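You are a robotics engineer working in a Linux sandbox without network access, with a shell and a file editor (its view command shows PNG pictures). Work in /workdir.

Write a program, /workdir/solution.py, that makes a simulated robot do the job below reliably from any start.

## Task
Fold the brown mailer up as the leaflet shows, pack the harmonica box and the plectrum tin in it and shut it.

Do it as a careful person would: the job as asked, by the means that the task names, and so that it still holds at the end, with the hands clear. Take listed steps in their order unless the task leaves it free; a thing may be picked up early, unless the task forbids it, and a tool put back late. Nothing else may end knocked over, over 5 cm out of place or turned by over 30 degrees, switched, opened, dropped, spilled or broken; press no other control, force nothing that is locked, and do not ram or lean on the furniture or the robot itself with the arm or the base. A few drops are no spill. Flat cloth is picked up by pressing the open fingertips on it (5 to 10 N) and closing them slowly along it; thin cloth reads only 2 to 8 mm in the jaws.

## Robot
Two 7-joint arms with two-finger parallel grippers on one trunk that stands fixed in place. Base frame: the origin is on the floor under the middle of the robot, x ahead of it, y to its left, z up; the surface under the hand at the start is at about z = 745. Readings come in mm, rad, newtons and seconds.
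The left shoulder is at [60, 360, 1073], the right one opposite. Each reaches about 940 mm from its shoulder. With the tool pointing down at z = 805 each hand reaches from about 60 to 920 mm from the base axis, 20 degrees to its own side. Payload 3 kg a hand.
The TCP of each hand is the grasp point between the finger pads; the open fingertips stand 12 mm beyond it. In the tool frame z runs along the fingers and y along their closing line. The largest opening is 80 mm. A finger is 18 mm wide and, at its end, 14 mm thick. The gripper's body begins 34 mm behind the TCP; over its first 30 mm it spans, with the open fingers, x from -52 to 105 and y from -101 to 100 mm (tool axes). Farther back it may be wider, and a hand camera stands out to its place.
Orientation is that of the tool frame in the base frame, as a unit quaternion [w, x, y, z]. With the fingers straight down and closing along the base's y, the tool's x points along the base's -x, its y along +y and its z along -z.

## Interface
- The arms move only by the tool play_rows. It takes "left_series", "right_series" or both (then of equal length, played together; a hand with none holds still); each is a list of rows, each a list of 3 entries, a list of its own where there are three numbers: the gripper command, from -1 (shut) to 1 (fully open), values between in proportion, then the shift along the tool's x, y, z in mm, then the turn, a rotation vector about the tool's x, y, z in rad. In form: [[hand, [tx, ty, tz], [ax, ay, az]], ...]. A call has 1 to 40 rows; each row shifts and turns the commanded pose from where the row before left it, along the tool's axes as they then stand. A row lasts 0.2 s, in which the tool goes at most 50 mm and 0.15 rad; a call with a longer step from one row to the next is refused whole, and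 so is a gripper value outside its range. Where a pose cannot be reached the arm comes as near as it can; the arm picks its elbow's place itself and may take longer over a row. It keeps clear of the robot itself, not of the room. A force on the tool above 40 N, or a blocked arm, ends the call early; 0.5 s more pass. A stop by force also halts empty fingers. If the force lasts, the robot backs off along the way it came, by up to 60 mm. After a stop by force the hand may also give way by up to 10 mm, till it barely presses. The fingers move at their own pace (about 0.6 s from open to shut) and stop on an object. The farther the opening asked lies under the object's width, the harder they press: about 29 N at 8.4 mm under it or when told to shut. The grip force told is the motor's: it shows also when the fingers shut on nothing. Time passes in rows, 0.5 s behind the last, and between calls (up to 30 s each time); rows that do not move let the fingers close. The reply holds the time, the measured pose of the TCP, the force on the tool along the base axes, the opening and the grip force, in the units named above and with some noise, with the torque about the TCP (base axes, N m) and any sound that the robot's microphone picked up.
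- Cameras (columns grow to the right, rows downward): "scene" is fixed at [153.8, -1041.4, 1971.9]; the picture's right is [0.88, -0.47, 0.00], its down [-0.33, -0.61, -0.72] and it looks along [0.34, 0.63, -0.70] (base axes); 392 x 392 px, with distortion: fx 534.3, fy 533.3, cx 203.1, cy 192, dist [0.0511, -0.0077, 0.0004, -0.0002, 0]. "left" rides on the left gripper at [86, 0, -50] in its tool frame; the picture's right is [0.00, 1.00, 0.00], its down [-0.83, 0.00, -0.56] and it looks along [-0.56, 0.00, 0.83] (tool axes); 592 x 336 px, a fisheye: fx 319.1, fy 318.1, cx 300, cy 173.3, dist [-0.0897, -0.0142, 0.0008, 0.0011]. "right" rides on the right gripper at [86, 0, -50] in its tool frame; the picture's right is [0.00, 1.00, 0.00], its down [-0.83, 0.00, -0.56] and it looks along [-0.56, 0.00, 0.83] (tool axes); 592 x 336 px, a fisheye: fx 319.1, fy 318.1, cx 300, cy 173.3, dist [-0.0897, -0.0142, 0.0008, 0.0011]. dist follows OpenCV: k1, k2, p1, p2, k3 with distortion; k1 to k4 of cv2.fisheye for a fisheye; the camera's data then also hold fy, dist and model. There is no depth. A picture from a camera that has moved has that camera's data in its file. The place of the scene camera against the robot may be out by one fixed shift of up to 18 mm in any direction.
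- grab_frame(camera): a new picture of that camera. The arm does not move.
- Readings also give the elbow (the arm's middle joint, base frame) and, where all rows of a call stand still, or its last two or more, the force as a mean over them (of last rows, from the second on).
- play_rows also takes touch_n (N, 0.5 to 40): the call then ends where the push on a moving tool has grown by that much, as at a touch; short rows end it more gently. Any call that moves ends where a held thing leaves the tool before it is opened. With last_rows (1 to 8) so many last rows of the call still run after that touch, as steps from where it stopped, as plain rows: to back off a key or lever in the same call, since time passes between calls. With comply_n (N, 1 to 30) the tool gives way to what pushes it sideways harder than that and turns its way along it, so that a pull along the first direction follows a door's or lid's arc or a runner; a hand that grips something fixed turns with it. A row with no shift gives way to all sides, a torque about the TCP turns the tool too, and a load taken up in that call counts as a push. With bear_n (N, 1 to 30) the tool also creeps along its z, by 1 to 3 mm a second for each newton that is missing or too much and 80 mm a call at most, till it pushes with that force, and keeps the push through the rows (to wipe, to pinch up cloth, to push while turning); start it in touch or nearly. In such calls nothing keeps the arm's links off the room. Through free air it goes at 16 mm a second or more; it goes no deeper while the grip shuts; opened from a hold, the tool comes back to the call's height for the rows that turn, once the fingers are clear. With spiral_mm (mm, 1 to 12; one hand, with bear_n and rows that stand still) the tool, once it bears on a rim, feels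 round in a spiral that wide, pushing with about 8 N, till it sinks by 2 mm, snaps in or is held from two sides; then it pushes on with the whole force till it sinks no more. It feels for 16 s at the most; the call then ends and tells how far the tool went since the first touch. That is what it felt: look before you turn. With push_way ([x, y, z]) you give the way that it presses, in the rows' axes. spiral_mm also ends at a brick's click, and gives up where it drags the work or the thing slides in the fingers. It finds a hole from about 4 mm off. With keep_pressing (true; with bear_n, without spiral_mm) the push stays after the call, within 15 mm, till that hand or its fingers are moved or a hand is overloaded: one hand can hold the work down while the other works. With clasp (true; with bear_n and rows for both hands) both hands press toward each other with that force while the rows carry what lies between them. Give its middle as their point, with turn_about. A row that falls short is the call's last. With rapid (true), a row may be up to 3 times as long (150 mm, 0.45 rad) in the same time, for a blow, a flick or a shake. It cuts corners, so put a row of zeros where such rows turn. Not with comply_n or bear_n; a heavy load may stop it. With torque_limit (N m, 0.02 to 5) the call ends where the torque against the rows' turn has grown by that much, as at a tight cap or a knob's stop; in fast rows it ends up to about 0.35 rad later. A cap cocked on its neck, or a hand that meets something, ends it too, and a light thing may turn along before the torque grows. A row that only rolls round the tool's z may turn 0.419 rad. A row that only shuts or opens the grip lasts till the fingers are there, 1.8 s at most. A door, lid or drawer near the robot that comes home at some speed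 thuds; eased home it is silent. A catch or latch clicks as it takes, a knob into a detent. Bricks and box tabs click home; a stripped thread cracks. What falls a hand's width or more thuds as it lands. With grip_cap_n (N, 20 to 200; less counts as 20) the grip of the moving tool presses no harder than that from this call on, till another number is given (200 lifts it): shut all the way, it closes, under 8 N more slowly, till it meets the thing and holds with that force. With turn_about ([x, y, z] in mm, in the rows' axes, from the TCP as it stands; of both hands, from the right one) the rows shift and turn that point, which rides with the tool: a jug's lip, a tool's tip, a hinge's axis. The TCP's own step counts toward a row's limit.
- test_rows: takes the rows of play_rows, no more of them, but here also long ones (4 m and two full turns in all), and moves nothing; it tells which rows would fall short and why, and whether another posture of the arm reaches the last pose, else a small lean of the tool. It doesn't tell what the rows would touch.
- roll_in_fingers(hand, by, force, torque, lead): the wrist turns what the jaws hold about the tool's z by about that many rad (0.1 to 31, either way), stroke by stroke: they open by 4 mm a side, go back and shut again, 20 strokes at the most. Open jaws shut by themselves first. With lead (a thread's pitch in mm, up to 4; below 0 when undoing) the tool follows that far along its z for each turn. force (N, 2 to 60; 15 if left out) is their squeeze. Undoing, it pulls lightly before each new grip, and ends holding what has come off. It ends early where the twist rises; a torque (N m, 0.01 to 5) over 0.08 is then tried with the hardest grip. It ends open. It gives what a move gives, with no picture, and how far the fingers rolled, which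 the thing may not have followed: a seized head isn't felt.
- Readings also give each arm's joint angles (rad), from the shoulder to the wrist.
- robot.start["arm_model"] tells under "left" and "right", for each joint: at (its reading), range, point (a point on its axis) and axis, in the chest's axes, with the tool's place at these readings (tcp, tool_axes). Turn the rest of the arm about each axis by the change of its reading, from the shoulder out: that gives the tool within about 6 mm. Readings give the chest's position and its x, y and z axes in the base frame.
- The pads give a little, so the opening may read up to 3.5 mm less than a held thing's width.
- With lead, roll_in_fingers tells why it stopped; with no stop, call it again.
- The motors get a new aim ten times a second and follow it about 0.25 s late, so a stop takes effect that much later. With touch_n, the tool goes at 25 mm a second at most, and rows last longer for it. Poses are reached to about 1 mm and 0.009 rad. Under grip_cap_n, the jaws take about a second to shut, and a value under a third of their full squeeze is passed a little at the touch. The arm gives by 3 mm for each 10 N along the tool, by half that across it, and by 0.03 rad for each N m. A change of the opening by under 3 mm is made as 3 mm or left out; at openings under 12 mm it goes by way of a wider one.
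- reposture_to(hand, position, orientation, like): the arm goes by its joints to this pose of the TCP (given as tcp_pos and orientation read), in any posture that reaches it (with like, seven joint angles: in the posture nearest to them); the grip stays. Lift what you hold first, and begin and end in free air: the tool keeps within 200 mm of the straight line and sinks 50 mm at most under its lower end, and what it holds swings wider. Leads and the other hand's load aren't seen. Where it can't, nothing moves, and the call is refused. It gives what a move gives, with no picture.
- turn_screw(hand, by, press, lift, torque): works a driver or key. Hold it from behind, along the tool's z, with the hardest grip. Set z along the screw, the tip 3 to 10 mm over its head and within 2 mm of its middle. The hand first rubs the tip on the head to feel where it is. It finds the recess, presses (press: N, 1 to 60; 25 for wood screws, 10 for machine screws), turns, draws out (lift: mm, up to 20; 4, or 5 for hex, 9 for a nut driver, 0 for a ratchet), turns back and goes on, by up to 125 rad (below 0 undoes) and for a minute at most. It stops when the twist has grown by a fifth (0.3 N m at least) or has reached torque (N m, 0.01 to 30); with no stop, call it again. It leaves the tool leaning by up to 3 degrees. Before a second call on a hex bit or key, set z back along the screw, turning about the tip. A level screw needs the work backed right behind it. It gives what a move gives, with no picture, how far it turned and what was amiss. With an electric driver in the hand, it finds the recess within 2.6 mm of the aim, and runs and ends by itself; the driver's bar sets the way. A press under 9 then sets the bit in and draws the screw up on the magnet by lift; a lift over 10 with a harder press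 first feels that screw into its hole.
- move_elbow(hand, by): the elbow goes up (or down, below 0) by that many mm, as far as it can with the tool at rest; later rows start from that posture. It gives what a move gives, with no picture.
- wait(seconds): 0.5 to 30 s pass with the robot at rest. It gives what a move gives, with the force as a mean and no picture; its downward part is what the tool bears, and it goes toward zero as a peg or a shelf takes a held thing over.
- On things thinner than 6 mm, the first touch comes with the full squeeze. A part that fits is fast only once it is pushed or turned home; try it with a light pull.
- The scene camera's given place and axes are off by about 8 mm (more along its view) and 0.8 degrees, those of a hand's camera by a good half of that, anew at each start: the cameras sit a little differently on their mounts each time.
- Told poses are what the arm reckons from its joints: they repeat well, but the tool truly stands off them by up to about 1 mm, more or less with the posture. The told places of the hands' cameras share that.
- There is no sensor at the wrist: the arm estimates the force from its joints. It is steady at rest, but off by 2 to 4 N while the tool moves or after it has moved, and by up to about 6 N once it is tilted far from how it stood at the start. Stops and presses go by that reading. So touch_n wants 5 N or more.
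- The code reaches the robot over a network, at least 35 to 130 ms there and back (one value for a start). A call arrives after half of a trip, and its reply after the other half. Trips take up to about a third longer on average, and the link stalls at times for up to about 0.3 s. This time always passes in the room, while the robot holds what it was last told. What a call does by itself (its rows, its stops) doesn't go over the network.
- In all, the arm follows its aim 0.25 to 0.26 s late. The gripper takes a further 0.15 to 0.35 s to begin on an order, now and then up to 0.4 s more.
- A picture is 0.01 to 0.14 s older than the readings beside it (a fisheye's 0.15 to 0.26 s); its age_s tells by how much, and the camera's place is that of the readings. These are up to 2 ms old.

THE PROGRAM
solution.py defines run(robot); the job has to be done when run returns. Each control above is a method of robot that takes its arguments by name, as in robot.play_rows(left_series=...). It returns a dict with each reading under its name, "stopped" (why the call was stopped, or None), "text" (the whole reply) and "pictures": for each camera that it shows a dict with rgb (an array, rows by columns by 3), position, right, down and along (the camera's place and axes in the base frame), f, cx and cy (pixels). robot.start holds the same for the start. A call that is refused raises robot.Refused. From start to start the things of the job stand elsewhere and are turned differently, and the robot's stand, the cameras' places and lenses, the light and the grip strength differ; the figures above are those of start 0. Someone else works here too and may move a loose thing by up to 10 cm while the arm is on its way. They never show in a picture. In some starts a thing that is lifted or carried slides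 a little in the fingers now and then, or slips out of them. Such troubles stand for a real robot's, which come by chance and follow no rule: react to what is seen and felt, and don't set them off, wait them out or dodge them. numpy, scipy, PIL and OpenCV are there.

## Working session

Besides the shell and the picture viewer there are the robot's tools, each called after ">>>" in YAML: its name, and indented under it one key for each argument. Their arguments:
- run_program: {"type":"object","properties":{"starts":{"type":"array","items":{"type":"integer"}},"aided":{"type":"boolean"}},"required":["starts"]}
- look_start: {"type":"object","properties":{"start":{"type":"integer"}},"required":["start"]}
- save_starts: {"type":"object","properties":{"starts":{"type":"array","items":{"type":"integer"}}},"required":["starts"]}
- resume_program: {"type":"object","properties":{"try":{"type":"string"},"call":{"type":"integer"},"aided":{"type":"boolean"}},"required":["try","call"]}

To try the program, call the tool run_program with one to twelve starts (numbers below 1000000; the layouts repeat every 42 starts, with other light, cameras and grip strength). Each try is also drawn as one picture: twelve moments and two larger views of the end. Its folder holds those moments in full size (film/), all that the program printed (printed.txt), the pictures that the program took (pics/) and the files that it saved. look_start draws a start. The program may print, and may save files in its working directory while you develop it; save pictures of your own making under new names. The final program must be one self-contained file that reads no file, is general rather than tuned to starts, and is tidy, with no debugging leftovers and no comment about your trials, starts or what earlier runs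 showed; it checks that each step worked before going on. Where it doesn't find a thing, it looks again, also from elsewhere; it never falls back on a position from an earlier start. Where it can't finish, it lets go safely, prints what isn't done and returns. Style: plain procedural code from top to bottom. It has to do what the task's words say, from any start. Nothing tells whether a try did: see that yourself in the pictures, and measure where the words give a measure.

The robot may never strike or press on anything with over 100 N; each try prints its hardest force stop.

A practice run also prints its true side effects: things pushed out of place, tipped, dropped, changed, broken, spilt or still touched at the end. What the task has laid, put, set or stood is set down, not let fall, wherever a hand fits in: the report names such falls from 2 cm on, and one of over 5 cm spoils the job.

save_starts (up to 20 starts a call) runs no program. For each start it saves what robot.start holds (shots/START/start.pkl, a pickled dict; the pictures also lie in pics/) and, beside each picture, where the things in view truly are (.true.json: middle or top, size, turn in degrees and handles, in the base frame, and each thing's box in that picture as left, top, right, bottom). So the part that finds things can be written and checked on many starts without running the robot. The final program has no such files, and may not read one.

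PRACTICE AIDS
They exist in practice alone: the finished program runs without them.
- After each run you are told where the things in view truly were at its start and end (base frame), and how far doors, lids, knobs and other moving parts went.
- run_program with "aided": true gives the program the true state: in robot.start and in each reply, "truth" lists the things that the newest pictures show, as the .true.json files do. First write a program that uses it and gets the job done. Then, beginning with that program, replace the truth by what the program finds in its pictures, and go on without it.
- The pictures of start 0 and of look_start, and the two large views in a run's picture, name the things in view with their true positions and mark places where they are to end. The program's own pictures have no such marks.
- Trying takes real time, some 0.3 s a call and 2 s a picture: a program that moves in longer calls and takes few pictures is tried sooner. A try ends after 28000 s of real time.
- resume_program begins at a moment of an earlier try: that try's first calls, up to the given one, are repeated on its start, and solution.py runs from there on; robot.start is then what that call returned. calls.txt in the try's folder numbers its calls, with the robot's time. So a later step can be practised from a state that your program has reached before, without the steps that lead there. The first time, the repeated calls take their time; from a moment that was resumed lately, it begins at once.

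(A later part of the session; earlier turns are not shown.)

```bash
cd /workdir && cat p/1_base.py p/5_pack.py; ls runs | tail -30
```

```text
"""Fold the brown mailer, pack the harmonica box and the plectrum tin in it, and shut it.

Lengths are in mm and angles in degrees. Moves are given in the mailer's frame: the origin lies on
the table under the middle of its floor, X points to its right wall, Y to its lid and Z up. Each
step is written for the right side, where the right hand is the worker and the left the holder;
S.side = -1 mirrors it. A step that fails raises RuntimeError.
"""
import re
from types import SimpleNamespace

import cv2
import numpy as np
from scipy.spatial.transform import Rotation

TABLE = 745.0
HANDS = ("left", "right")
SHOULDER = (60, 360)                                # the left one; the right one is opposite
ROW_TIME = 0.2
STIFFNESS = 2.7                                     # N for each mm that a hand is aimed into a thing
GRIP = 22                                           # N; no grip is harder than that
ELBOW_UP = [0.1, 0.15, 0.1, 2.0, 0.0, 1.0, 0.2]     # the usual posture of an arm
ELBOW_OUT = [-0.8, 0.8, 1.0, 2.3, -0.8, 0.8, 0.7]   # one that keeps the two wrists apart
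ELBOW_IN = [-1.4, -0.9, 1.5, 2.4, 1.0, 1.1, -0.5]   # one that lets the hand lean outward near the trunk
FINGERTIPS = (0, 0, 12)                             # points of the tool frame
TCP = (0, 0, 0)
FINGER = 13.2                                       # thickness of a fingertip

S = SimpleNamespace()                               # what is known of the robot and the things


# ---------------------------------------------------------------- geometry

def cos_sin(degrees):
    return np.cos(np.radians(degrees)), np.sin(np.radians(degrees))


def wrap(degrees, period=360):
    return (degrees + period / 2) % period - period / 2


def spin(axis, degrees):
    """Rotation matrix about a unit vector."""
    x, y, z = axis
    cross = np.array([[0, -z, y], [z, 0, -x], [-y, x, 0]], float)
    c, s = cos_sin(degrees)
    return np.eye(3) + s * cross + (1 - c) * cross @ cross


def rx(degrees):
    return spin((1, 0, 0), degrees)


def ry(degrees):
    return spin((0, 1, 0), degrees)


def rz(degrees):
    return spin((0, 0, 1), degrees)


def aim(azimuth, pitch=0, roll=0):
    """Tool axes with the fingers down and the camera toward the azimuth.

    Pitch leans the hand's body toward the camera, roll along the closing line.
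    """
    return rz(azimuth) @ np.diag([1.0, -1, -1]) @ ry(-pitch) @ rx(roll)


DOWN = aim(-90)             # fingers down, closing along X, camera toward the robot


def set_frame(x, y, yaw):
    S.origin, S.yaw, S.axes = np.array([x, y, TABLE]), yaw, rz(yaw)


def local(x, y):
    """A place on the table in the frame of the present step."""
    return (S.axes.T @ (np.array([x, y, TABLE]) - S.origin))[:2] * [S.side, 1]


# ---------------------------------------------------------------- moving the hands

def worker():
    return "right" if S.side > 0 else "left"


def holder():
    return "left" if S.side > 0 else "right"


def at(place, axes, point=FINGERTIPS, jaw=None, speed=None):
    """Waypoint that brings a point of the tool to a place; the jaws open to `jaw` on the way."""
    mirror = np.diag([S.side, 1, 1])
    tcp = S.origin + S.axes @ mirror @ (np.array(place, float) - axes @ point)
    return dict(tcp=tcp, axes=S.axes @ mirror @ axes @ np.diag([1, S.side, 1]), jaw=jaw, speed=speed)


def by(hand, shift=(0, 0, 0), jaw=None, speed=None):
    """Waypoint at a shift from where the hand is aimed now."""
    now = S.aimed[hand]
    tcp = now["tcp"] + S.axes @ (np.array(shift, float) * [S.side, 1, 1])
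    return dict(tcp=tcp, axes=now["axes"], jaw=jaw, speed=speed)


def mirrored(point):
    """The same waypoint for the other hand, on the mailer's other side."""
    mirror = S.axes @ np.diag([-1, 1, 1]) @ S.axes.T
    return dict(point, tcp=S.origin + mirror @ (point["tcp"] - S.origin),
                axes=mirror @ point["axes"] @ np.diag([1, -1, 1]))


def measured(hand):
    axes = Rotation.from_quat(np.roll(S.reading[hand + "_orientation"], -1)).as_matrix()
    return dict(tcp=np.array(S.reading[hand + "_tcp_pos"], float), axes=axes)


def opening(hand):
    return S.reading[hand + "_grip_width"]


def load(hand):
    """How hard the hand presses down."""
    return S.reading[hand + "_wrist_force"][2]


def note(reply):
    S.reading = reply
    S.clicks += str(reply.get("heard")).count("click")


def distance(start, end):
    """The shift and the turn (rad) from one pose to another."""
    return np.linalg.norm(end["tcp"] - start["tcp"]), Rotation.from_matrix(start["axes"].T @ end["axes"]).magnitude()


def part_way(start, end, part):
    turn = Rotation.from_matrix(start["axes"].T @ end["axes"]).as_rotvec()
    return dict(end, tcp=start["tcp"] + part * (end["tcp"] - start["tcp"]),
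                axes=start["axes"] @ Rotation.from_rotvec(turn * part).as_matrix(), speed=None)


def count_rows(hand, path, speed):
    """How many rows each leg of a path takes."""
    counts = []
    for last, point in zip([S.aimed[hand], *path], path):
        stride = (point["speed"] or speed) * ROW_TIME
        shift, turn = distance(last, point)
        counts.append(max(1, int(np.ceil(max(shift / stride, turn / min(0.14, stride / 150)) - 1e-6))))
    return counts


def poses_along(hand, path, counts):
    """The pose and the opening at the end of each row."""
    poses, jaw = [], S.jaw[hand]
    for last, point, count in zip([S.aimed[hand], *path], path, counts):
        jaw = jaw if point["jaw"] is None else float(point["jaw"])
        poses += [dict(part_way(last, point, row / count), jaw=jaw) for row in range(1, count + 1)]
    return poses


def plan(paths, speed, rest):
    """Equally many poses for each hand. Paths with equally many waypoints keep in step."""
    counts = {hand: count_rows(hand, path, speed) for hand, path in paths.items()}
    if len(counts) == 2 and len(counts["left"]) == len(counts["right"]):
        counts = dict.fromkeys(HANDS, np.maximum(counts["left"], counts["right"]))
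    poses = {hand: poses_along(hand, path, counts[hand]) for hand, path in paths.items()}
    total = max(map(len, poses.values()), default=0) + rest
    return {hand: row + row[-1:] * (total - len(row)) for hand, row in poses.items()}


def rows_toward(hand, poses):
    """Rows that follow the poses as closely as a row's limits allow, and where each one ends."""
    rows, ends = [], [S.aimed[hand]]
    for pose in poses:
        last = ends[-1]
        shift, turn = distance(last, pose)
        ends.append(part_way(last, pose, 1 / max(1, shift / 49, turn / 0.148)))
        rows.append([pose["jaw"] / 40 - 1, (last["axes"].T @ (ends[-1]["tcp"] - last["tcp"])).tolist(),
                     Rotation.from_matrix(last["axes"].T @ ends[-1]["axes"]).as_rotvec().tolist()])
    return rows, ends[1:]


def play(poses, **options):
    """Play the poses of one or both hands and strike off those reached. Returns why they were cut short, or None."""
    while any(poses.values()):
        series, ends = {}, {}
        for hand in poses:
            series[hand + "_series"], ends[hand] = rows_toward(hand, poses[hand][:40])
        note(S.robot.play_rows(**series, grip_cap_n=GRIP, **options))
        stop = S.reading["stopped"]
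        short = {key.split()[0]: text for key, text in S.reading.items() if "out of reach" in key}
        rows = re.findall(r"\d+", stop or " ".join(short.values()))
        for hand in poses:
            done = min(int(rows[0]) if rows else 40, len(ends[hand]))
            S.aimed[hand] = ends[hand][done - 1]
            S.jaw[hand] = S.aimed[hand]["jaw"]
            del poses[hand][:done - bool(stop)]
        if stop:
            S.aimed = {hand: measured(hand) for hand in HANDS}
            return stop
        # A call ends with the first row that falls short; one that nearly gets there is good enough.
        missed = [distance(measured(hand), S.aimed[hand])[0] for hand in short]
        for hand in poses:
            if hand in short or distance(measured(hand), S.aimed[hand])[1] > 0.1:
                settle(hand)
        if max(missed, default=0) > 15:
            return "a place is out of reach"
    return None


def held_press():
    """The path that takes the holder back to its present aim; a stop of either hand lets its press off."""
    return {holder(): [dict(S.aimed[holder()], jaw=None, speed=8)]} if S.holding else {}


def move(work=None, hold=None, speed=200, rest=0, may_stop=False, **options):
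    """Take the worker and the holder along their waypoints, then stand still for `rest` rows.

    After a jolt that stops them they go on gently, unless a stop is allowed for.
    Returns whether the end was reached.
    """
    poses = plan({hand: [path] if isinstance(path, dict) else path
                  for hand, path in ((worker(), work), (holder(), hold)) if path}, speed, rest)
    held = {} if hold else held_press()
    for tries_left in (2, 1, 0):
        trouble = play(poses, **options)
        if not trouble:
            return True
        play(plan(held, 8, 1))
        if may_stop:
            return False
        if not tries_left or play(plan({hand: poses[hand][:1] for hand in poses}, 12, 1)):
            break
    raise RuntimeError("a move was cut short: %s" % trouble)


def move_hand(hand, path, **options):
    return move(**{"work" if hand == worker() else "hold": path}, **options)


def settle(hand):
    """With the hand at rest in free air, drop any offset between its aim and its place."""
    now = measured(hand)
    shift, turn = distance(now, S.aimed[hand])
    S.aimed[hand] = dict(tcp=(now if shift > 1.5 else S.aimed[hand])["tcp"],
                         axes=(now if turn > 0.02 else S.aimed[hand])["axes"])


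def raise_elbow(hand):
    """With its elbow up already, a hand swings little on its way to the usual posture."""
    try:
        note(S.robot.move_elbow(hand=hand, by=400))
    except S.robot.Refused:
        pass


def reposture(hand, point, posture):
    """Go to a waypoint in free air and arrive in about that posture."""
    orientation, held = np.roll(Rotation.from_matrix(point["axes"]).as_quat(), 1), held_press()
    if posture is ELBOW_UP and S.posture[hand] is ELBOW_OUT:
        raise_elbow(hand)
    S.posture[hand] = posture
    for _ in range(2):
        try:
            note(S.robot.reposture_to(hand=hand, position=point["tcp"].tolist(),
                                      orientation=orientation.tolist(), like=posture))
        except S.robot.Refused:
            break
        if not S.reading["stopped"]:
            S.aimed[hand] = point
            return settle(hand)
        S.aimed = {hand: measured(hand) for hand in HANDS}
        play(plan(held, 8, 1))
    move_hand(hand, point, rest=2)
    return settle(hand)


def stand_by(hand, posture=ELBOW_UP):
    """Bring a free hand beside the mailer, in the posture that the next step needs."""
    point = at((270 if hand == worker() else -270, 0, 180), DOWN)
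    point["tcp"][1] = np.clip(point["tcp"][1], -325, 325)       # right before its shoulder, an elbow can't go out
    reposture(hand, point, posture)


def leave_card(away):
    """Let go of a panel and draw the fingers off it by a shift.

    Thin card can cling to a finger and come along. Then it is put back and let go again.
    """
    there = by(worker(), speed=40)
    for _ in range(4):
        move(by(worker(), jaw=24), rest=4, may_stop=True)
        move(by(worker(), away), speed=60, may_stop=True)
        move(by(worker(), jaw=0), rest=4, may_stop=True)
        if opening(worker()) < 1.5:
            return
        move(there, rest=1, may_stop=True)
    raise RuntimeError("the card clings to a finger")


def bear_down(force):
    """Lower the holder from 7 mm above the card until it presses on it with the force. Returns whether it does."""
    hand = holder()
    free = load(hand)
    move(hold=by(hand, (0, 0, -7 - 0.6 * force / STIFFNESS)), speed=10, rest=2)
    for _ in range(3):
        missing = force - (load(hand) - free)
        if abs(missing) < 2.5:
            break
        move(hold=by(hand, (0, 0, -np.clip(missing / STIFFNESS, -3, 3))), speed=8, rest=2)
    return abs(force - (load(hand) - free)) < 6


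def require(condition, trouble):
    if not condition:
        raise RuntimeError(trouble)


def begin(robot):
    S.robot, S.reading, S.clicks, S.side = robot, robot.start, 0, 1
    S.aimed = {hand: measured(hand) for hand in HANDS}
    S.jaw, S.posture = dict.fromkeys(HANDS, 80.0), dict.fromkeys(HANDS, ELBOW_UP)
    S.green, S.mount = {}, dict.fromkeys(HANDS, np.zeros(6))
    S.items, S.carried, S.holding = {}, None, False
    set_frame(500, 0, -90)


# ---------------------------------------------------------------- packing and shutting

def look_inside(name):
    """Where an item lies in the box, as X, Y and its turn against the X axis, or None."""
    for place, axes in (((45, 0, 200), aim(0, -12)), ((-20, -30, 210), aim(-35, -15)), ((110, 10, 180), aim(10))):
        move(at(place, axes, jaw=80), rest=2)
        state = find_item(name, [shoot(worker())], 3)
        if state:
            S.items[name] = state
            x, y = local(state["x"], state["y"])
            return (x, y, wrap((state["yaw"] - S.yaw) * S.side, 180)) if abs(x) < 80 and abs(y) < 55 else None
    return None


def put_in(name, grip_height, way_down):
    """Fetch an item and let it go low in the box, until a look shows it there."""
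    for _ in range(4):
        hold_top(S.side if local(S.items[name]["x"], S.items[name]["y"])[0] > 0 else -S.side)
        spot = parking_spot(name, zones(S.mailer), S.side) if cramped(name) else None
        move(at((200, 60, 230), aim(-40)))
        if spot:
            park(name, spot)
        pick(name, grip_height)
        azimuth = wrap((S.items[name]["yaw"] - S.yaw) * S.side + 80, 180) - 80
        if carry([by(worker(), (0, 0, 40)), at((210, 20, 60), aim(azimuth / 2)), at((190, 0, 95), aim(0)),
                  at((0, 0, 95), aim(0))]) and carry(way_down(), 40):
            release(5)
            move([at((0, 0, 75), aim(0), speed=80), at((0, 0, 120), aim(0))])
        else:
            move(by(worker(), (0, 0, 60)))
        place = look_inside(name)
        if place:
            return place
    raise RuntimeError("the %s does not get into the box" % name)


def pack_tin():
    """Set the tin in the middle, the only place where the hand fits, and push it to the back wall."""
    place = put_in(TIN, 8, lambda: [at((0, 1, 60), aim(0), speed=100), at((0, 1, 22), aim(0))])
    axes, finger = aim(0, 0, -7), (0, -40 - FINGER, 12)
    for _ in range(3):
        x, y, turn = place
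        if y > 23 and abs(turn) < 12:
            return
        x = np.clip(x, -30, 30)
        move([at((x, -35, 75), axes, finger, 80), at((x, -35, 30), axes, finger, speed=100),
              at((x, -35, 17), axes, finger, speed=40)], rest=1)
        move(at((x, 3, 15), axes, finger), speed=40, rest=1)
        move([at((x, -8, 18), axes, finger, speed=60), at((x, -8, 100), axes, finger)])
        place = look_inside(TIN) or place
    raise RuntimeError("the tin leaves no room for the harmonica box")


def pack_harmonica():
    axes = aim(0, 0, -8)
    put_in(HARMONICA, 13, lambda: [at((0, -12, 60), axes, speed=100), at((0, -14, 42), axes),
                                   at((0, -16.5, 31.5), axes)])


# The lid's lean, the tuck flap's angle and the hand's lean.
LID_PATH = ((-55, 52, -5), (-40, 58, 3), (-25, 62, 10), (-10, 66, 15), (5, 70, 18), (18, 76, 15), (30, 84, 10),
            (40, 95, 0), (48, 107, -8), (54, 115, -12), (60, 117, -15), (66, 114, -15))


def on_lid(lid, tuck, lean, gap=0, speed=None):
    """Waypoint with the front finger on the tuck flap and, once the lid tips forward, the other on the lid."""
    c, s = cos_sin(lid)
    crease, top = np.array([0, 56.5 - 109.5 * s, 65 + 109.5 * c]), np.array([0, c, s])
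    c, s = cos_sin(lid + tuck)
    along, outward, axes = np.array([0, -s, c]), np.array([0, c, s]), aim(0, 0, -lean)
    tilt = abs(axes[:, 1] @ outward) * FINGER / 2
    place = crease + 42 * along - axes[:, 1] * FINGER / 2 + outward * (1.5 + gap + tilt)
    if lid < 25:
        jaw = np.interp(lid, [-25, 5], [20, 80])
    else:
        jaw = min(80, (2.5 - top @ (place - crease)) / cos_sin(lid + lean)[0])
    return at(place, axes, (0, jaw / 2, 12), jaw, speed)


def shut_lid():
    """Swing the lid over with the tuck flap bent in, so that it slips behind the front wall, and press it home."""
    S.mailer.update(front=90, back=89, tuck=53)
    hold_top(S.side)
    start = min(lid_angle(), 30) - 4
    stand_by(worker())
    behind = on_lid(start, 52, -5, 17)
    above = dict(behind, tcp=behind["tcp"] + [0, 0, 50])
    move([at((150, 80, 240), aim(-20), jaw=behind["jaw"]), above], rest=3)
    move(behind, rest=1)
    free = load(worker())
    swung = move([on_lid(*entry) for entry in LID_PATH if entry[0] > start], speed=80, rest=1, may_stop=True)
    require(swung and load(worker()) - free < 11, "the tuck flap does not get behind the front wall")
    jaw = S.jaw[worker()]
    reach = (120.5 - jaw * cos_sin(15)[0]) / cos_sin(70)[1]

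    def pressing(lid, further=0, speed=25):
        c, s = cos_sin(lid)
        place = (0, 56.5 - (reach + further) * s + 1.5 * c, 65 + (reach + further) * c + 1.5 * s)
        return at(place, aim(0, 0, 15), (0, -jaw / 2, 12), speed=speed)

    move([pressing(68, 3, 30), pressing(75, speed=40), pressing(83), pressing(90), pressing(92)], rest=2)
    move([pressing(88, speed=10), pressing(80, speed=20), by(worker(), (0, -5, 70)), at((200, -10, 200), aim(-30))])
    let_go_of_top()
    S.mailer["tuck"] = 88


# ---------------------------------------------------------------- the job

def fold_end_walls():
    lay_out()
    fold(start_back_wall, "back", 22, 10, {"tip": (0, 30)})
    finish_shove()
    S.mailer["tip"] = 0
    fold(fold_front_wall, "front", 61, 52, {"tip": (0, 30)})
    if not S.holding:
        hold_flap()
    S.mailer["tip"] = 0
    fold(fold_back_wall, "back", 72, 55)


def fold_ears():
    for side in (1, -1):
        if side != S.side:
            S.side = side
            hold_flap()
            lift_off_flap()
        fold(fold_back_ear, near("back ear"), 85, 35, {"back": (45, 90)})
        fold(fold_front_ear, near("front ear"), 85, 30, {"front": (35, 80)})


def fold_side_walls():
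    S.side = 1
    hold_leaning_front()
    lift_off_flap()
    straighten_walls()
    S.mailer.update(front=91, back=84)
    look({"back": (55, 95)})
    fold_side_wall()
    let_go_of_front()
    hold_upright_front(-63.5, 12)
    fold_side_wall()


def fold_lid_flaps():
    fold_near_wing()
    hold_upright_front(-25, 0)                      # near the middle, the hand keeps clear of the folded wing
    fold_near_wing()
    fold(fold_tuck, "lid", -54, 35)


def shut():
    fold(shut_lid, "lid", 90, 80, {"lid": (-75, 95), "tuck": (50, 90)})


def let_go():
    """Set down what is carried and take both hands up and clear."""
    S.holding = False
    for step in (put_down, back_off):
        try:
            step()
        except (RuntimeError, S.robot.Refused) as trouble:
            print("Trouble while letting go: %s" % trouble)


STEPS = ((survey, "finding the things"), (fold_end_walls, "folding the front and back walls up"),
         (fold_ears, "folding the ears in"), (fold_side_walls, "folding the side walls"),
         (fold_lid_flaps, "folding the lid's flaps"), (pack_tin, "packing the plectrum tin"),
         (pack_harmonica, "packing the harmonica box"), (shut, "shutting the mailer"))


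def run(robot):
    begin(robot)
    for done, (step, _) in enumerate(STEPS):
        try:
            step()
        except (RuntimeError, robot.Refused) as trouble:
            print("Stopped: %s. Not done: %s." % (trouble, "; ".join(what for _, what in STEPS[done:])))
            let_go()
            return
    print("The mailer is folded, packed and shut.")
073_start21
073_start26
073_start3
073_start41
074_start21
074_start26
074_start41
075_start26
075_start3
075_start41
076_start26
076_start3
076_start41
077_start116877
077_start251601
077_start340155
077_start346092
077_start416760
077_start417426
077_start501835
077_start627858
077_start685583
077_start727005
077_start794742
077_start810062
078_start346092
079_start346092
080_start476
081_start476
082_start476
```

```bash
cd /workdir && cat mk rc
```

```text
#!/usr/bin/env python3
"""mk [final] [truth] [last=N] [resume=RUN:STEP] [verbose=f,g] [extra=file]: build solution.py"""
import sys,glob,pickle,base64,zlib,ast
o=dict((a.split('=')+[1])[:2] for a in sys.argv[1:])
src=''.join(open(f).read() for f in sorted(glob.glob('/workdir/p/[0-9]_*.py')))
if 'final' not in o:
    res=None
    if 'resume' in o:
        r,s=o['resume'].split(':'); d=glob.glob('/workdir/runs/*%s*'%r)[-1]; st=pickle.load(open(d+'/states.pkl','rb'))[int(s)]
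        print('resume',d.split('/')[-1],'call',st['calls']); res=base64.b64encode(zlib.compress(pickle.dumps(st)))
    src+='\nUSE_TRUTH=%r; LAST=%d; VERBOSE=%r; RESUME=%r\n'%('truth' in o,int(o.get('last',99)),str(o.get('verbose','')).split(',') if 'verbose' in o else [],res)
    if 'extra' in o: src+=open(o['extra']).read()
    src+=open('/workdir/x/shim.py').read()
ast.parse(src); open('/workdir/solution.py','w').write(src)
#!/usr/bin/env python3
"""rc RUN_startS from to [ref call]: per-move record in the mailer frame of the reference call"""
import sys,pickle,glob,numpy as np
from scipy.spatial.transform import Rotation as Rot
np.set_printoptions(suppress=True,precision=1,linewidth=220)
d=glob.glob('/workdir/runs/*%s'%sys.argv[1])[-1]; rec=pickle.load(open(d+'/rec.pkl','rb')); a,b=map(int,sys.argv[2:4]); J='j' in sys.argv
SH={'front wall':'F','back wall':'B','lid':'L','tuck flap':'T'}
for s in ('left','right'):
    for n,c in (('front ear','fe'),('back ear','be'),('lid wing','w'),('outer wall','o'),('wall top','t'),('inner wall','i')): SH[s+' '+n]=s[0]+c
m=[e for e in rec if e['call']<=a][-1]['T']['brown mailer']; Q=Rot.from_euler('z',m['yaw'],degrees=True).as_matrix(); O=np.array([*m['centre'][:2],745]); old={}
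print('frame',O,m['yaw'])
for e in rec:
    ang={SH[k]:v['now'] for k,v in e['T'].items() if k in SH}
    if a<=e['call']<=b:
        r=e['r']; s='%d %.0fs'%(e['call'],r['time_s'])
        for h in ('left','right'):
            R=Rot.from_quat(np.roll(r[h+'_orientation'],-1)).as_matrix(); tip=Q.T@(np.array(r[h+'_tcp_pos'])+12*R[:,2]-O); F=Q.T@r[h+'_wrist_force']
            s+=' %s(%d,%d,%d)w%.0f'%(h[0],*np.round(tip),r[h+'_grip_width'])+(' F%d,%d,%d'%tuple(np.round(F)) if np.linalg.norm(F)>6 else '')
            if J: s+=str(np.array(r[h+'_joint angles']))
        m=e['T']['brown mailer']; c=Q.T@(np.array(m['centre'])-O)
        s+=' M%d,%d,%d y%d t%d '%(*np.round(c),m['yaw'],m['tilt'])+' '.join('%s=%.0f'%(k,v) for k,v in ang.items() if abs(v-old.get(k,0))>2)
        print(s)
    if e['call']>=a: old.update({k:v for k,v in ang.items() if abs(v-old.get(k,0))>2})
```

```bash
cd /workdir && ls runs/077_start810062 runs/077_start810062/film; cat runs/077_start810062/printed.txt; cat x/shim.py
```

```text
runs/077_start810062:
calls.txt
film
film.png
pics
printed.txt
solution.py

runs/077_start810062/film:
00_0s.png
01_23s.png
02_64s.png
03_88s.png
04_134s.png
05_173s.png
06_245s.png
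07_308s.png
08_426s.png
09_527s.png
10_695s.png
11_741s.png
The mailer is folded, packed and shut.


# ================================================================ DEV SHIM
import pickle, re, base64, zlib, traceback, time
np.set_printoptions(suppress=True, precision=1, linewidth=200)
D = SimpleNamespace(T={}, calls=0, views=[], old={}, states={}, rec=[], depth=0, fresh=set())
def print(*a):
    with open('log.txt', 'a') as f: f.write(' '.join(str(x) for x in a) + '\n')
LONG = {'front': 'front wall', 'back': 'back wall', 'lid': 'lid', 'tuck': 'tuck flap'}
SHORT = {'front': 'F', 'back': 'B', 'lid': 'L', 'tuck': 'T'}
for _s in HANDS:
    for _a, _b, _c in (('front ear', 'front ear', 'fe'), ('back ear', 'back ear', 'be'), ('wing', 'lid wing', 'w'), ('outer', 'outer wall', 'o'), ('top', 'wall top', 't'), ('inner', 'inner wall', 'i')):
        LONG[_s + ' ' + _a] = _s + ' ' + _b; SHORT[_s + ' ' + _a] = _s[0] + _c
def d_truth(r):
    for t in r.get('truth') or []: D.T[t['name'].replace('brown mailer ', '')] = t
    D.fresh = {t['name'].replace('brown mailer ', '') for t in r.get('truth') or []} or D.fresh
def d_state(name='brown mailer'):
    if name not in D.T: return None
    t = D.T[name]; s = dict(x=t['centre'][0], y=t['centre'][1], yaw=t['yaw'])
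    if name == 'brown mailer':
        s.update({k: D.T[v]['now'] for k, v in LONG.items() if v in D.T}, tip=t['tilt'] if t['tilt'] > 8 else 0)
        if s['tip']: s['x'], s['y'] = placed(s, (0, -56.5 * (1 - cos_sin(s['tip'])[0])))
    return s
def d_diff(s, t, per=360):
    if s is None or t is None: return 'None'
    e = rz(t['yaw'])[:2, :2].T @ [s['x'] - t['x'], s['y'] - t['y']]
    return '%.1f,%.1f,%.1f' % (*e, wrap(s['yaw'] - t['yaw'], per))
def d_status(tag):
    s = '%d %.0fs %s%s' % (D.calls, S.reading['time_s'], '  ' * D.depth, tag)
    for h in HANDS:
        F = S.axes.T @ S.reading[h + '_wrist_force']; e = S.axes.T @ (measured(h)['tcp'] - S.aimed[h]['tcp']); w = opening(h); bits = ''
        if np.linalg.norm(F) > 6: bits += ' F%d,%d,%d' % tuple(np.round(F))
        if np.linalg.norm(e) > 3: bits += ' e%d,%d,%d' % tuple(np.round(e))
        if abs(w - S.jaw[h]) > 1.5: bits += ' w%.1f' % w
        if bits: s += ' |' + h[0] + bits
    t = d_state()
    if t:
        ch = ['%s=%.0f' % (SHORT[k], t[k]) for k in SHORT if k in t and abs(t[k] - D.old.get(k, 0)) > 2.5]
        for k in SHORT:
            if k in t and abs(t[k] - D.old.get(k, 0)) > 2.5: D.old[k] = t[k]
        if ch: s += ' > ' + ' '.join(ch)
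        m = D.T['brown mailer']; c = S.axes.T @ (np.array(m['centre']) - S.origin) - [0, 0, 1]; dy = wrap(m['yaw'] - S.yaw)
        if hasattr(S, 'place') and (np.abs(c).max() > 2.5 or abs(dy) > 1.5 or m['tilt'] > 2): s += ' M%d,%d,%d y%d t%d' % (*np.round(c), dy, m['tilt'])
    return s
class DRobot:
    def __init__(s, robot): s.r = robot; s.start = robot.start; s.Refused = robot.Refused; d_truth(robot.start)
    def __getattr__(s, name):
        def call(**k):
            D.calls += 1; r = getattr(s.r, name)(**k); d_truth(r)
            if name != 'grab_frame':
                extra = [re.sub(r'out of reach, approached as far as the arm can|the arm would|\(1 is at the shoulder.*?\)|\(the readings are.*', '', l)[:110] for l in r['text'].split('\n') if l and not l.startswith(('left_', 'right_', 'chest', 'time_s', 'left joints', 'right joints', 'stops so far'))]
                if extra: print('   !! call', D.calls, extra)
            return r
        return call
def d_wrap(name, after=None, quiet=False):
    f = globals()[name]
    def g(*a, **k):
        D.depth += not quiet
        try: out = f(*a, **k)
        finally: D.depth -= not quiet
        if after: out = after(out, *a, **k)
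        if not quiet: print(d_status(name + ('-' if S.side < 0 else '') + (' ' + a[0][:4] if a and isinstance(a[0], str) else '')))
        return out
    globals()[name] = g
def d_shot(view, hand):
    D.views.append(dict(call=D.calls, hand=hand, pic={k: v for k, v in view.items() if k not in ('chroma', 'masks')}, truth=dict(D.T), fresh=set(D.fresh), belief=dict(getattr(S, 'mailer', {})), items=dict(S.items), mount=dict(S.mount), green=dict(S.green), side=S.side))
    return view
def d_track(ok, views, changed):
    t = d_state(); D.views[-1]['changed'] = changed; D.views[-1]['n'] = len(views)
    if t:
        off = ['%s %.0f/%.0f' % (SHORT.get(k, k), S.mailer.get(k, 0), t[k]) for k in list(SHORT) + ['tip'] if k in t and (k in changed or abs(S.mailer.get(k, 0) - t[k]) > 7) and (k == 'tip' or LONG[k] in D.fresh)]
        print('      seen', 'ok' if ok else 'LOST', '%.2f' % D.missed, d_diff(S.mailer, t), '; '.join(off))
        if USE_TRUTH:
            if not ok or max(abs(float(v)) for v in d_diff(S.mailer, t).split(',')) > 3.5: S.mailer.update(x=t['x'], y=t['y'], yaw=t['yaw'])
            S.mailer.update({k: v for k, v in t.items() if k in LONG and LONG[k] in D.fresh and abs(S.mailer.get(k, 0) - v) > 7}); return True
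    else: print('      seen', ok, '%.2f' % D.missed, {SHORT.get(k, k): round(v) for k, v in S.mailer.items() if k in changed or k in ('x', 'y', 'yaw')})
    return ok
def d_item(s, name, views, z=0):
    if len(views) == 1 or s is None: print('      item', name[:4], d_diff(s, d_state(name), 180), 'true', D.T.get(name, {}).get('centre'), D.T.get(name, {}).get('tilt'))
    return s
def d_blank(s, views, *a):
    print('      blank', s and np.round(list(s.values())), d_diff(s, d_state())); return s
def d_move(ok, *a, **k):
    for h in HANDS:
        if distance(measured(h), S.aimed[h])[1] > 0.05: print('   ~~ turn', D.calls, h, '%.3f' % distance(measured(h), S.aimed[h])[1])
    if VERBOSE and any(f.name in VERBOSE for f in traceback.extract_stack()[-5:]): print(d_status('.'))
    D.rec.append(dict(call=D.calls, T=dict(D.T), r={k: v for k, v in S.reading.items() if k.startswith(('left', 'right', 'time'))}))
    return ok
def d_tab(tag):
    h = worker(); m = D.T['brown mailer']; Q = rz(m['yaw']); p = measured(h); tip = Q.T @ (p['tcp'] + 12 * p['axes'][:, 2] - [*m['centre'][:2], 745])
    o, t, i = [D.T[h + ' ' + k]['now'] for k in ('outer wall', 'wall top', 'inner wall')]
    A = np.radians([o, o + t, o + t + i]); L = np.array([63.5, 6.5, 64.2])
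    print('   %d %-12s' % (D.calls, tag), 'z %.1f Fz %.0f' % (tip[2], S.reading[h + '_wrist_force'][2]), 'w', opening(h), 'gf %.0f' % S.reading[h + '_gripper_force'], 'o %.0f t %.0f i %.0f tab %.1f,%.1f' % (o, t, i, 88 + L @ np.cos(A), 1.5 + L @ np.sin(A)), 'B %.0f' % D.T['back wall']['now'])
_press_wall = press_wall
def press_wall(*stages):
    for st in stages:
        _press_wall(st)
        if D.T and st[0] < 22: d_tab(str(st))
_flatten_top = flatten_top
def flatten_top(*a):
    _flatten_top(*a)
    if D.T: d_tab('flat')
def d_survey(out):
    print('      edge %.0f place' % S.edge, [int(v) for v in S.place.values()], d_diff(S.mailer, d_state())); return out
def d_push(out, start, end, corners):
    print('      push to', np.round(list(end.values())), corners); return out
def d_fit(out, *a):
    D.missed = out[1]; return out
d_wrap('fit', d_fit, True); d_wrap('shoot', d_shot, True); d_wrap('track', d_track, True); d_wrap('find_item', d_item, True); d_wrap('find_blank', d_blank, True); d_wrap('move', d_move, True)
_move = move
def move(work=None, hold=None, speed=200, rest=0, **k):
    if isinstance(work, list) and not hold and traceback.extract_stack()[-2].name in VERBOSE and len(work) > 5:
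        return all([_move(work[i:i + 2], None, speed, 0, **k) for i in range(0, len(work), 2)])
    return _move(work, hold, speed, rest, **k)
d_wrap('survey', d_survey); d_wrap('push_blank', d_push, True)
for _n in ('pick park carry start_back_wall fold_front_wall fold_back_wall fold_back_ear fold_front_ear hold_flap hold_leaning_front hold_upright_front straighten_walls '
           'raise_side_wall roll_inner_wall latch_inner_wall fold_wing let_go_of_front hold_top fold_tuck shut_lid back_off seek leave_card draw_near raise_elbow').split(): d_wrap(_n)
def run(robot):
    begin(DRobot(robot)); first = 0
    if RESUME:
        st = pickle.loads(zlib.decompress(base64.b64decode(RESUME))); first = st.pop('step'); D.calls = st.pop('calls'); D.T = {**st.pop('T'), **D.T}; vars(S).update(st)
    try:
        for i, (step, what) in enumerate(STEPS):
            if i < first: continue
            D.states[i] = dict({k: v for k, v in vars(S).items() if k not in ('robot', 'reading')}, step=i, calls=D.calls, T=dict(D.T)); D.states[i] = pickle.loads(pickle.dumps(D.states[i]))
            if i >= LAST: break
            print('#### step', i, step.__name__, 'from call', D.calls); globals()[step.__name__]()
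        else:
            print('DONE')
            if D.T: S.robot.grab_frame(camera='scene'); D.old = {}; print(d_status('end'), [np.round(S.axes.T @ (np.array(D.T[k]['centre']) - S.origin)) for k in SIZES if k in D.T])
    except (RuntimeError, robot.Refused) as trouble:
        print(d_status('FAILED %s' % trouble)); print(' < '.join('%s:%d' % (f.name, f.lineno) for f in traceback.extract_tb(trouble.__traceback__)[::-1] if f.name != 'g'))
    except Exception:
        print('CRASH', traceback.format_exc())
    finally:
        pickle.dump(D.views, open('views.pkl', 'wb')); pickle.dump(D.states, open('states.pkl', 'wb')); pickle.dump(D.rec, open('rec.pkl', 'wb'))
def d_adopt(call, frame=None, jaw=None):
    D.calls = call; S.aimed = {h: measured(h) for h in HANDS}; S.jaw = {h: opening(h) for h in HANDS}; S.jaw.update(jaw or {})
    S.robot.grab_frame(camera='scene'); S.mailer = d_state(); set_frame(*(frame or (S.mailer['x'], S.mailer['y'], S.mailer['yaw'])))
    for k in SIZES: S.items[k] = d_state(k) or S.items[k]
def d_rel(tag, panel='front wall', h='right'):
    S.robot.grab_frame(camera=h); m = measured(h); t = D.T[panel]
    print(d_status(tag), 'w%.1f' % opening(h), m['axes'].T @ (np.array(t['centre']) - m['tcp']), t['now'])
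```

View /workdir/runs/077_start810062/film.png

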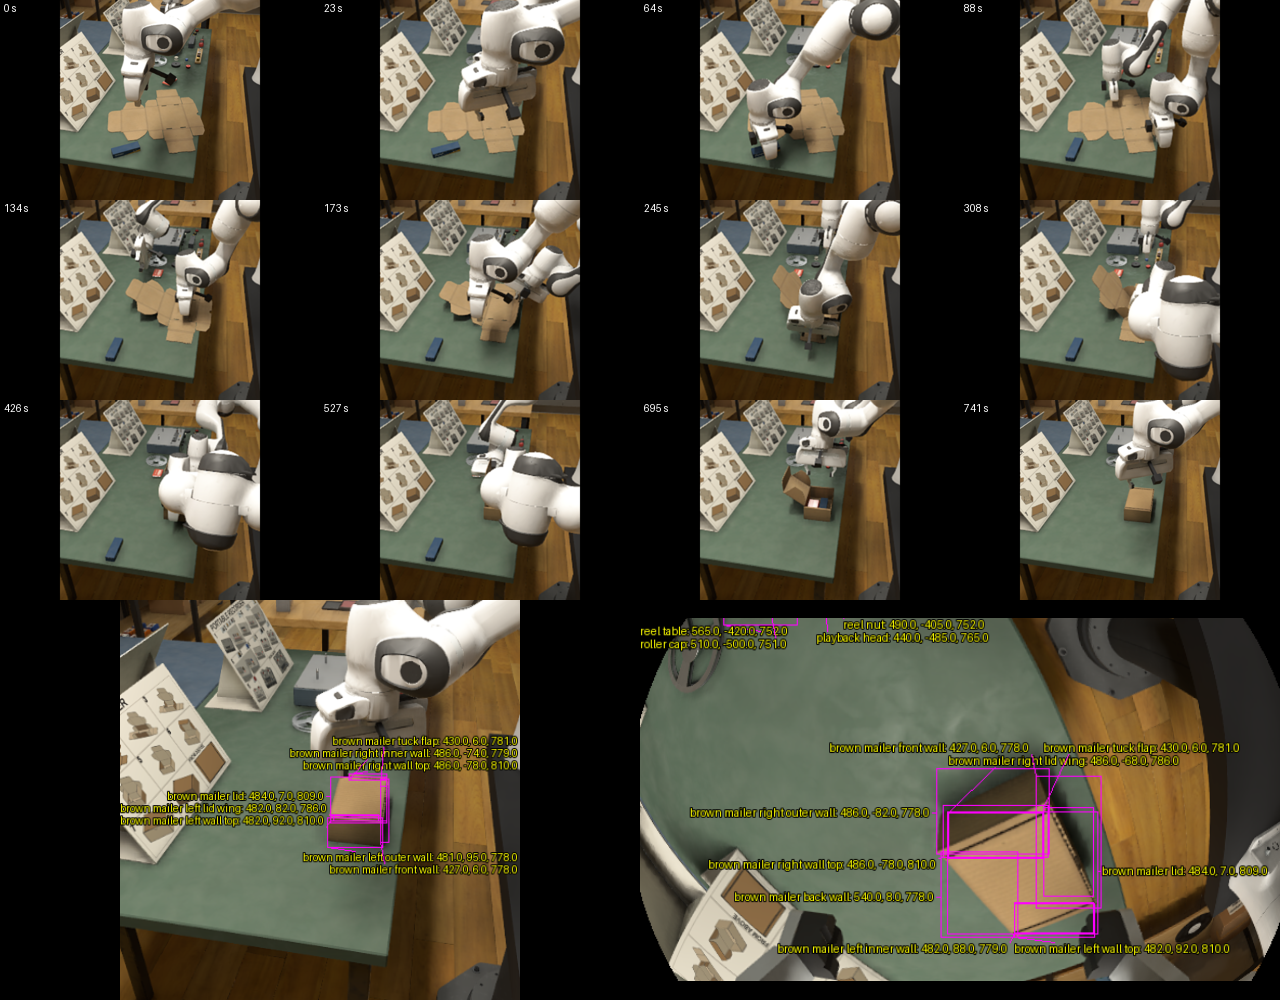

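```bash
cd /workdir && cat runs/082_start476/log.txt | tail -70
```

```text
#### step 3 fold_side_walls from call 131
135 328s hold_leaning_front |l w2.8 |r F-1,-4,16 e0,1,5 > F=81 B=52 lfe=77 lbe=88 rfe=78 rbe=88
140 344s straighten_walls |l F-1,0,9 w2.8 > F=92 B=91
      seen ok 0.00 0.6,-0.1,0.1 B 92/91; lfe 85/77
   ~~ turn 146 left 0.056
   ~~ turn 147 left 0.056
148 360s   share 1.00 table 0.00 |l e-1,0,6 w2.8 > B=65 lfe=70 lbe=78 M-11,-1,1 y-1 t1
Trouble with the right side wall: the tilted mailer has slipped in the jaws
   ~~ turn 149 left 0.056
151 367s   . |l e-1,2,8 > F=72 B=62 lbe=86 M-5,13,2 y0 t1
152 370s   . > F=64 M-4,11,1 y1 t0
153 372s   . |l w2.8 > F=81 M-3,2,0 y0 t0
   !! call 154 ['right hand : row 1']
154 374s     raise_elbow righ |l w2.8 M-3,1,1 y0 t0
158 390s   straighten_walls |l w2.8 > F=92 B=91
159 393s   . |l w2.8
      seen ok 0.00 0.5,0.6,-0.3 B 92/91; lfe 85/70
164 401s   share 0.00 table 0.26 |l F-4,-1,10 e-1,0,3 w3.6 > F=88 lo=14 M-5,2,23 y0 t14
166 406s raise_side_wall |l F-2,3,7 w2.8 > F=92 lo=1 rfe=89 ro=85 rt=8 ri=6
171 416s roll_inner_wall |l F0,2,7 e1,1,3 w2.8 > lbe=84 ro=89 rt=74 ri=95
   173 flat         z 25.8 Fz 1 w 34.4 gf 0 o 88 t 81 i 71 tab 51.1,10.9 B 90
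   177 (17, 7, 0)   z 23.1 Fz 15 w 9.4 gf 15 o 90 t 74 i 106 tab 81.9,2.6 B 90
   !! call 178 ['heard: click, click']
   178 (12.5, 7, 9) z 21.1 Fz 21 w 11.2 gf 22 o 90 t 82 i 99 tab 81.9,1.7 B 90
   179 (12.5, 7, 0) z 20.9 Fz 21 w 9.6 gf 16 o 90 t 82 i 99 tab 82.0,1.7 B 90
   182 flat         z 25.7 Fz 0 w 21.6 gf 0 o 90 t 88 i 91 tab 80.7,1.1 B 90
184 447s latch_inner_wall |l F-1,2,6 w2.8 > rt=88 ri=91
      seen ok 0.00 1.8,-0.7,-0.9 lfe 85/72
189 457s   leave_card-
190 461s let_go_of_front-
      seen ok 0.01 1.4,-1.1,0.4 lfe 85/72
      seen ok 0.00 0.4,-0.9,0.7 lfe 85/72
198 476s hold_upright_front- |r w2.8
204 485s   share 1.00 table 0.00 |r w2.8 M16,0,1 y0 t0
Trouble with the left side wall: the tilted mailer has slipped in the jaws
207 492s   . |r e0,0,4 M6,0,0 y0 t0
208 494s   . |r e0,0,4 w2.8 M6,0,1 y0 t0
209 497s   . |r e0,0,4 w2.8 M6,0,1 y0 t0
      seen ok 0.00 -0.6,-0.8,0.4 B 91/90; lfe 85/72
214 503s   share 0.00 table 0.14 |r F0,-4,8 w2.8 M4,1,20 y0 t13
216 508s raise_side_wall- |r F-3,0,9 e0,1,3 w2.8 > lfe=73 lt=20 M1,3,1 y0 t0
   !! call 218 ['stopped in row 13 (left hand): the force on the tool passed its limit at 43 N ']
   !! call 220 ['stopped in row 9 (left hand): the force on the tool passed its limit at 45 N ']
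220 516s FAILED a move was cut short: stopped in row 13 (left hand): the force on the tool passed its limit at 43 N (the readings are from after the stop); the commanded pose is now the measured one |r w2.8 > lfe=76 lbe=81
move:234 < move:1719 < move:1843 < roll_inner_wall:1392 < fold_side_wall:1438 < fold_side_walls:1674 < run:1856
```

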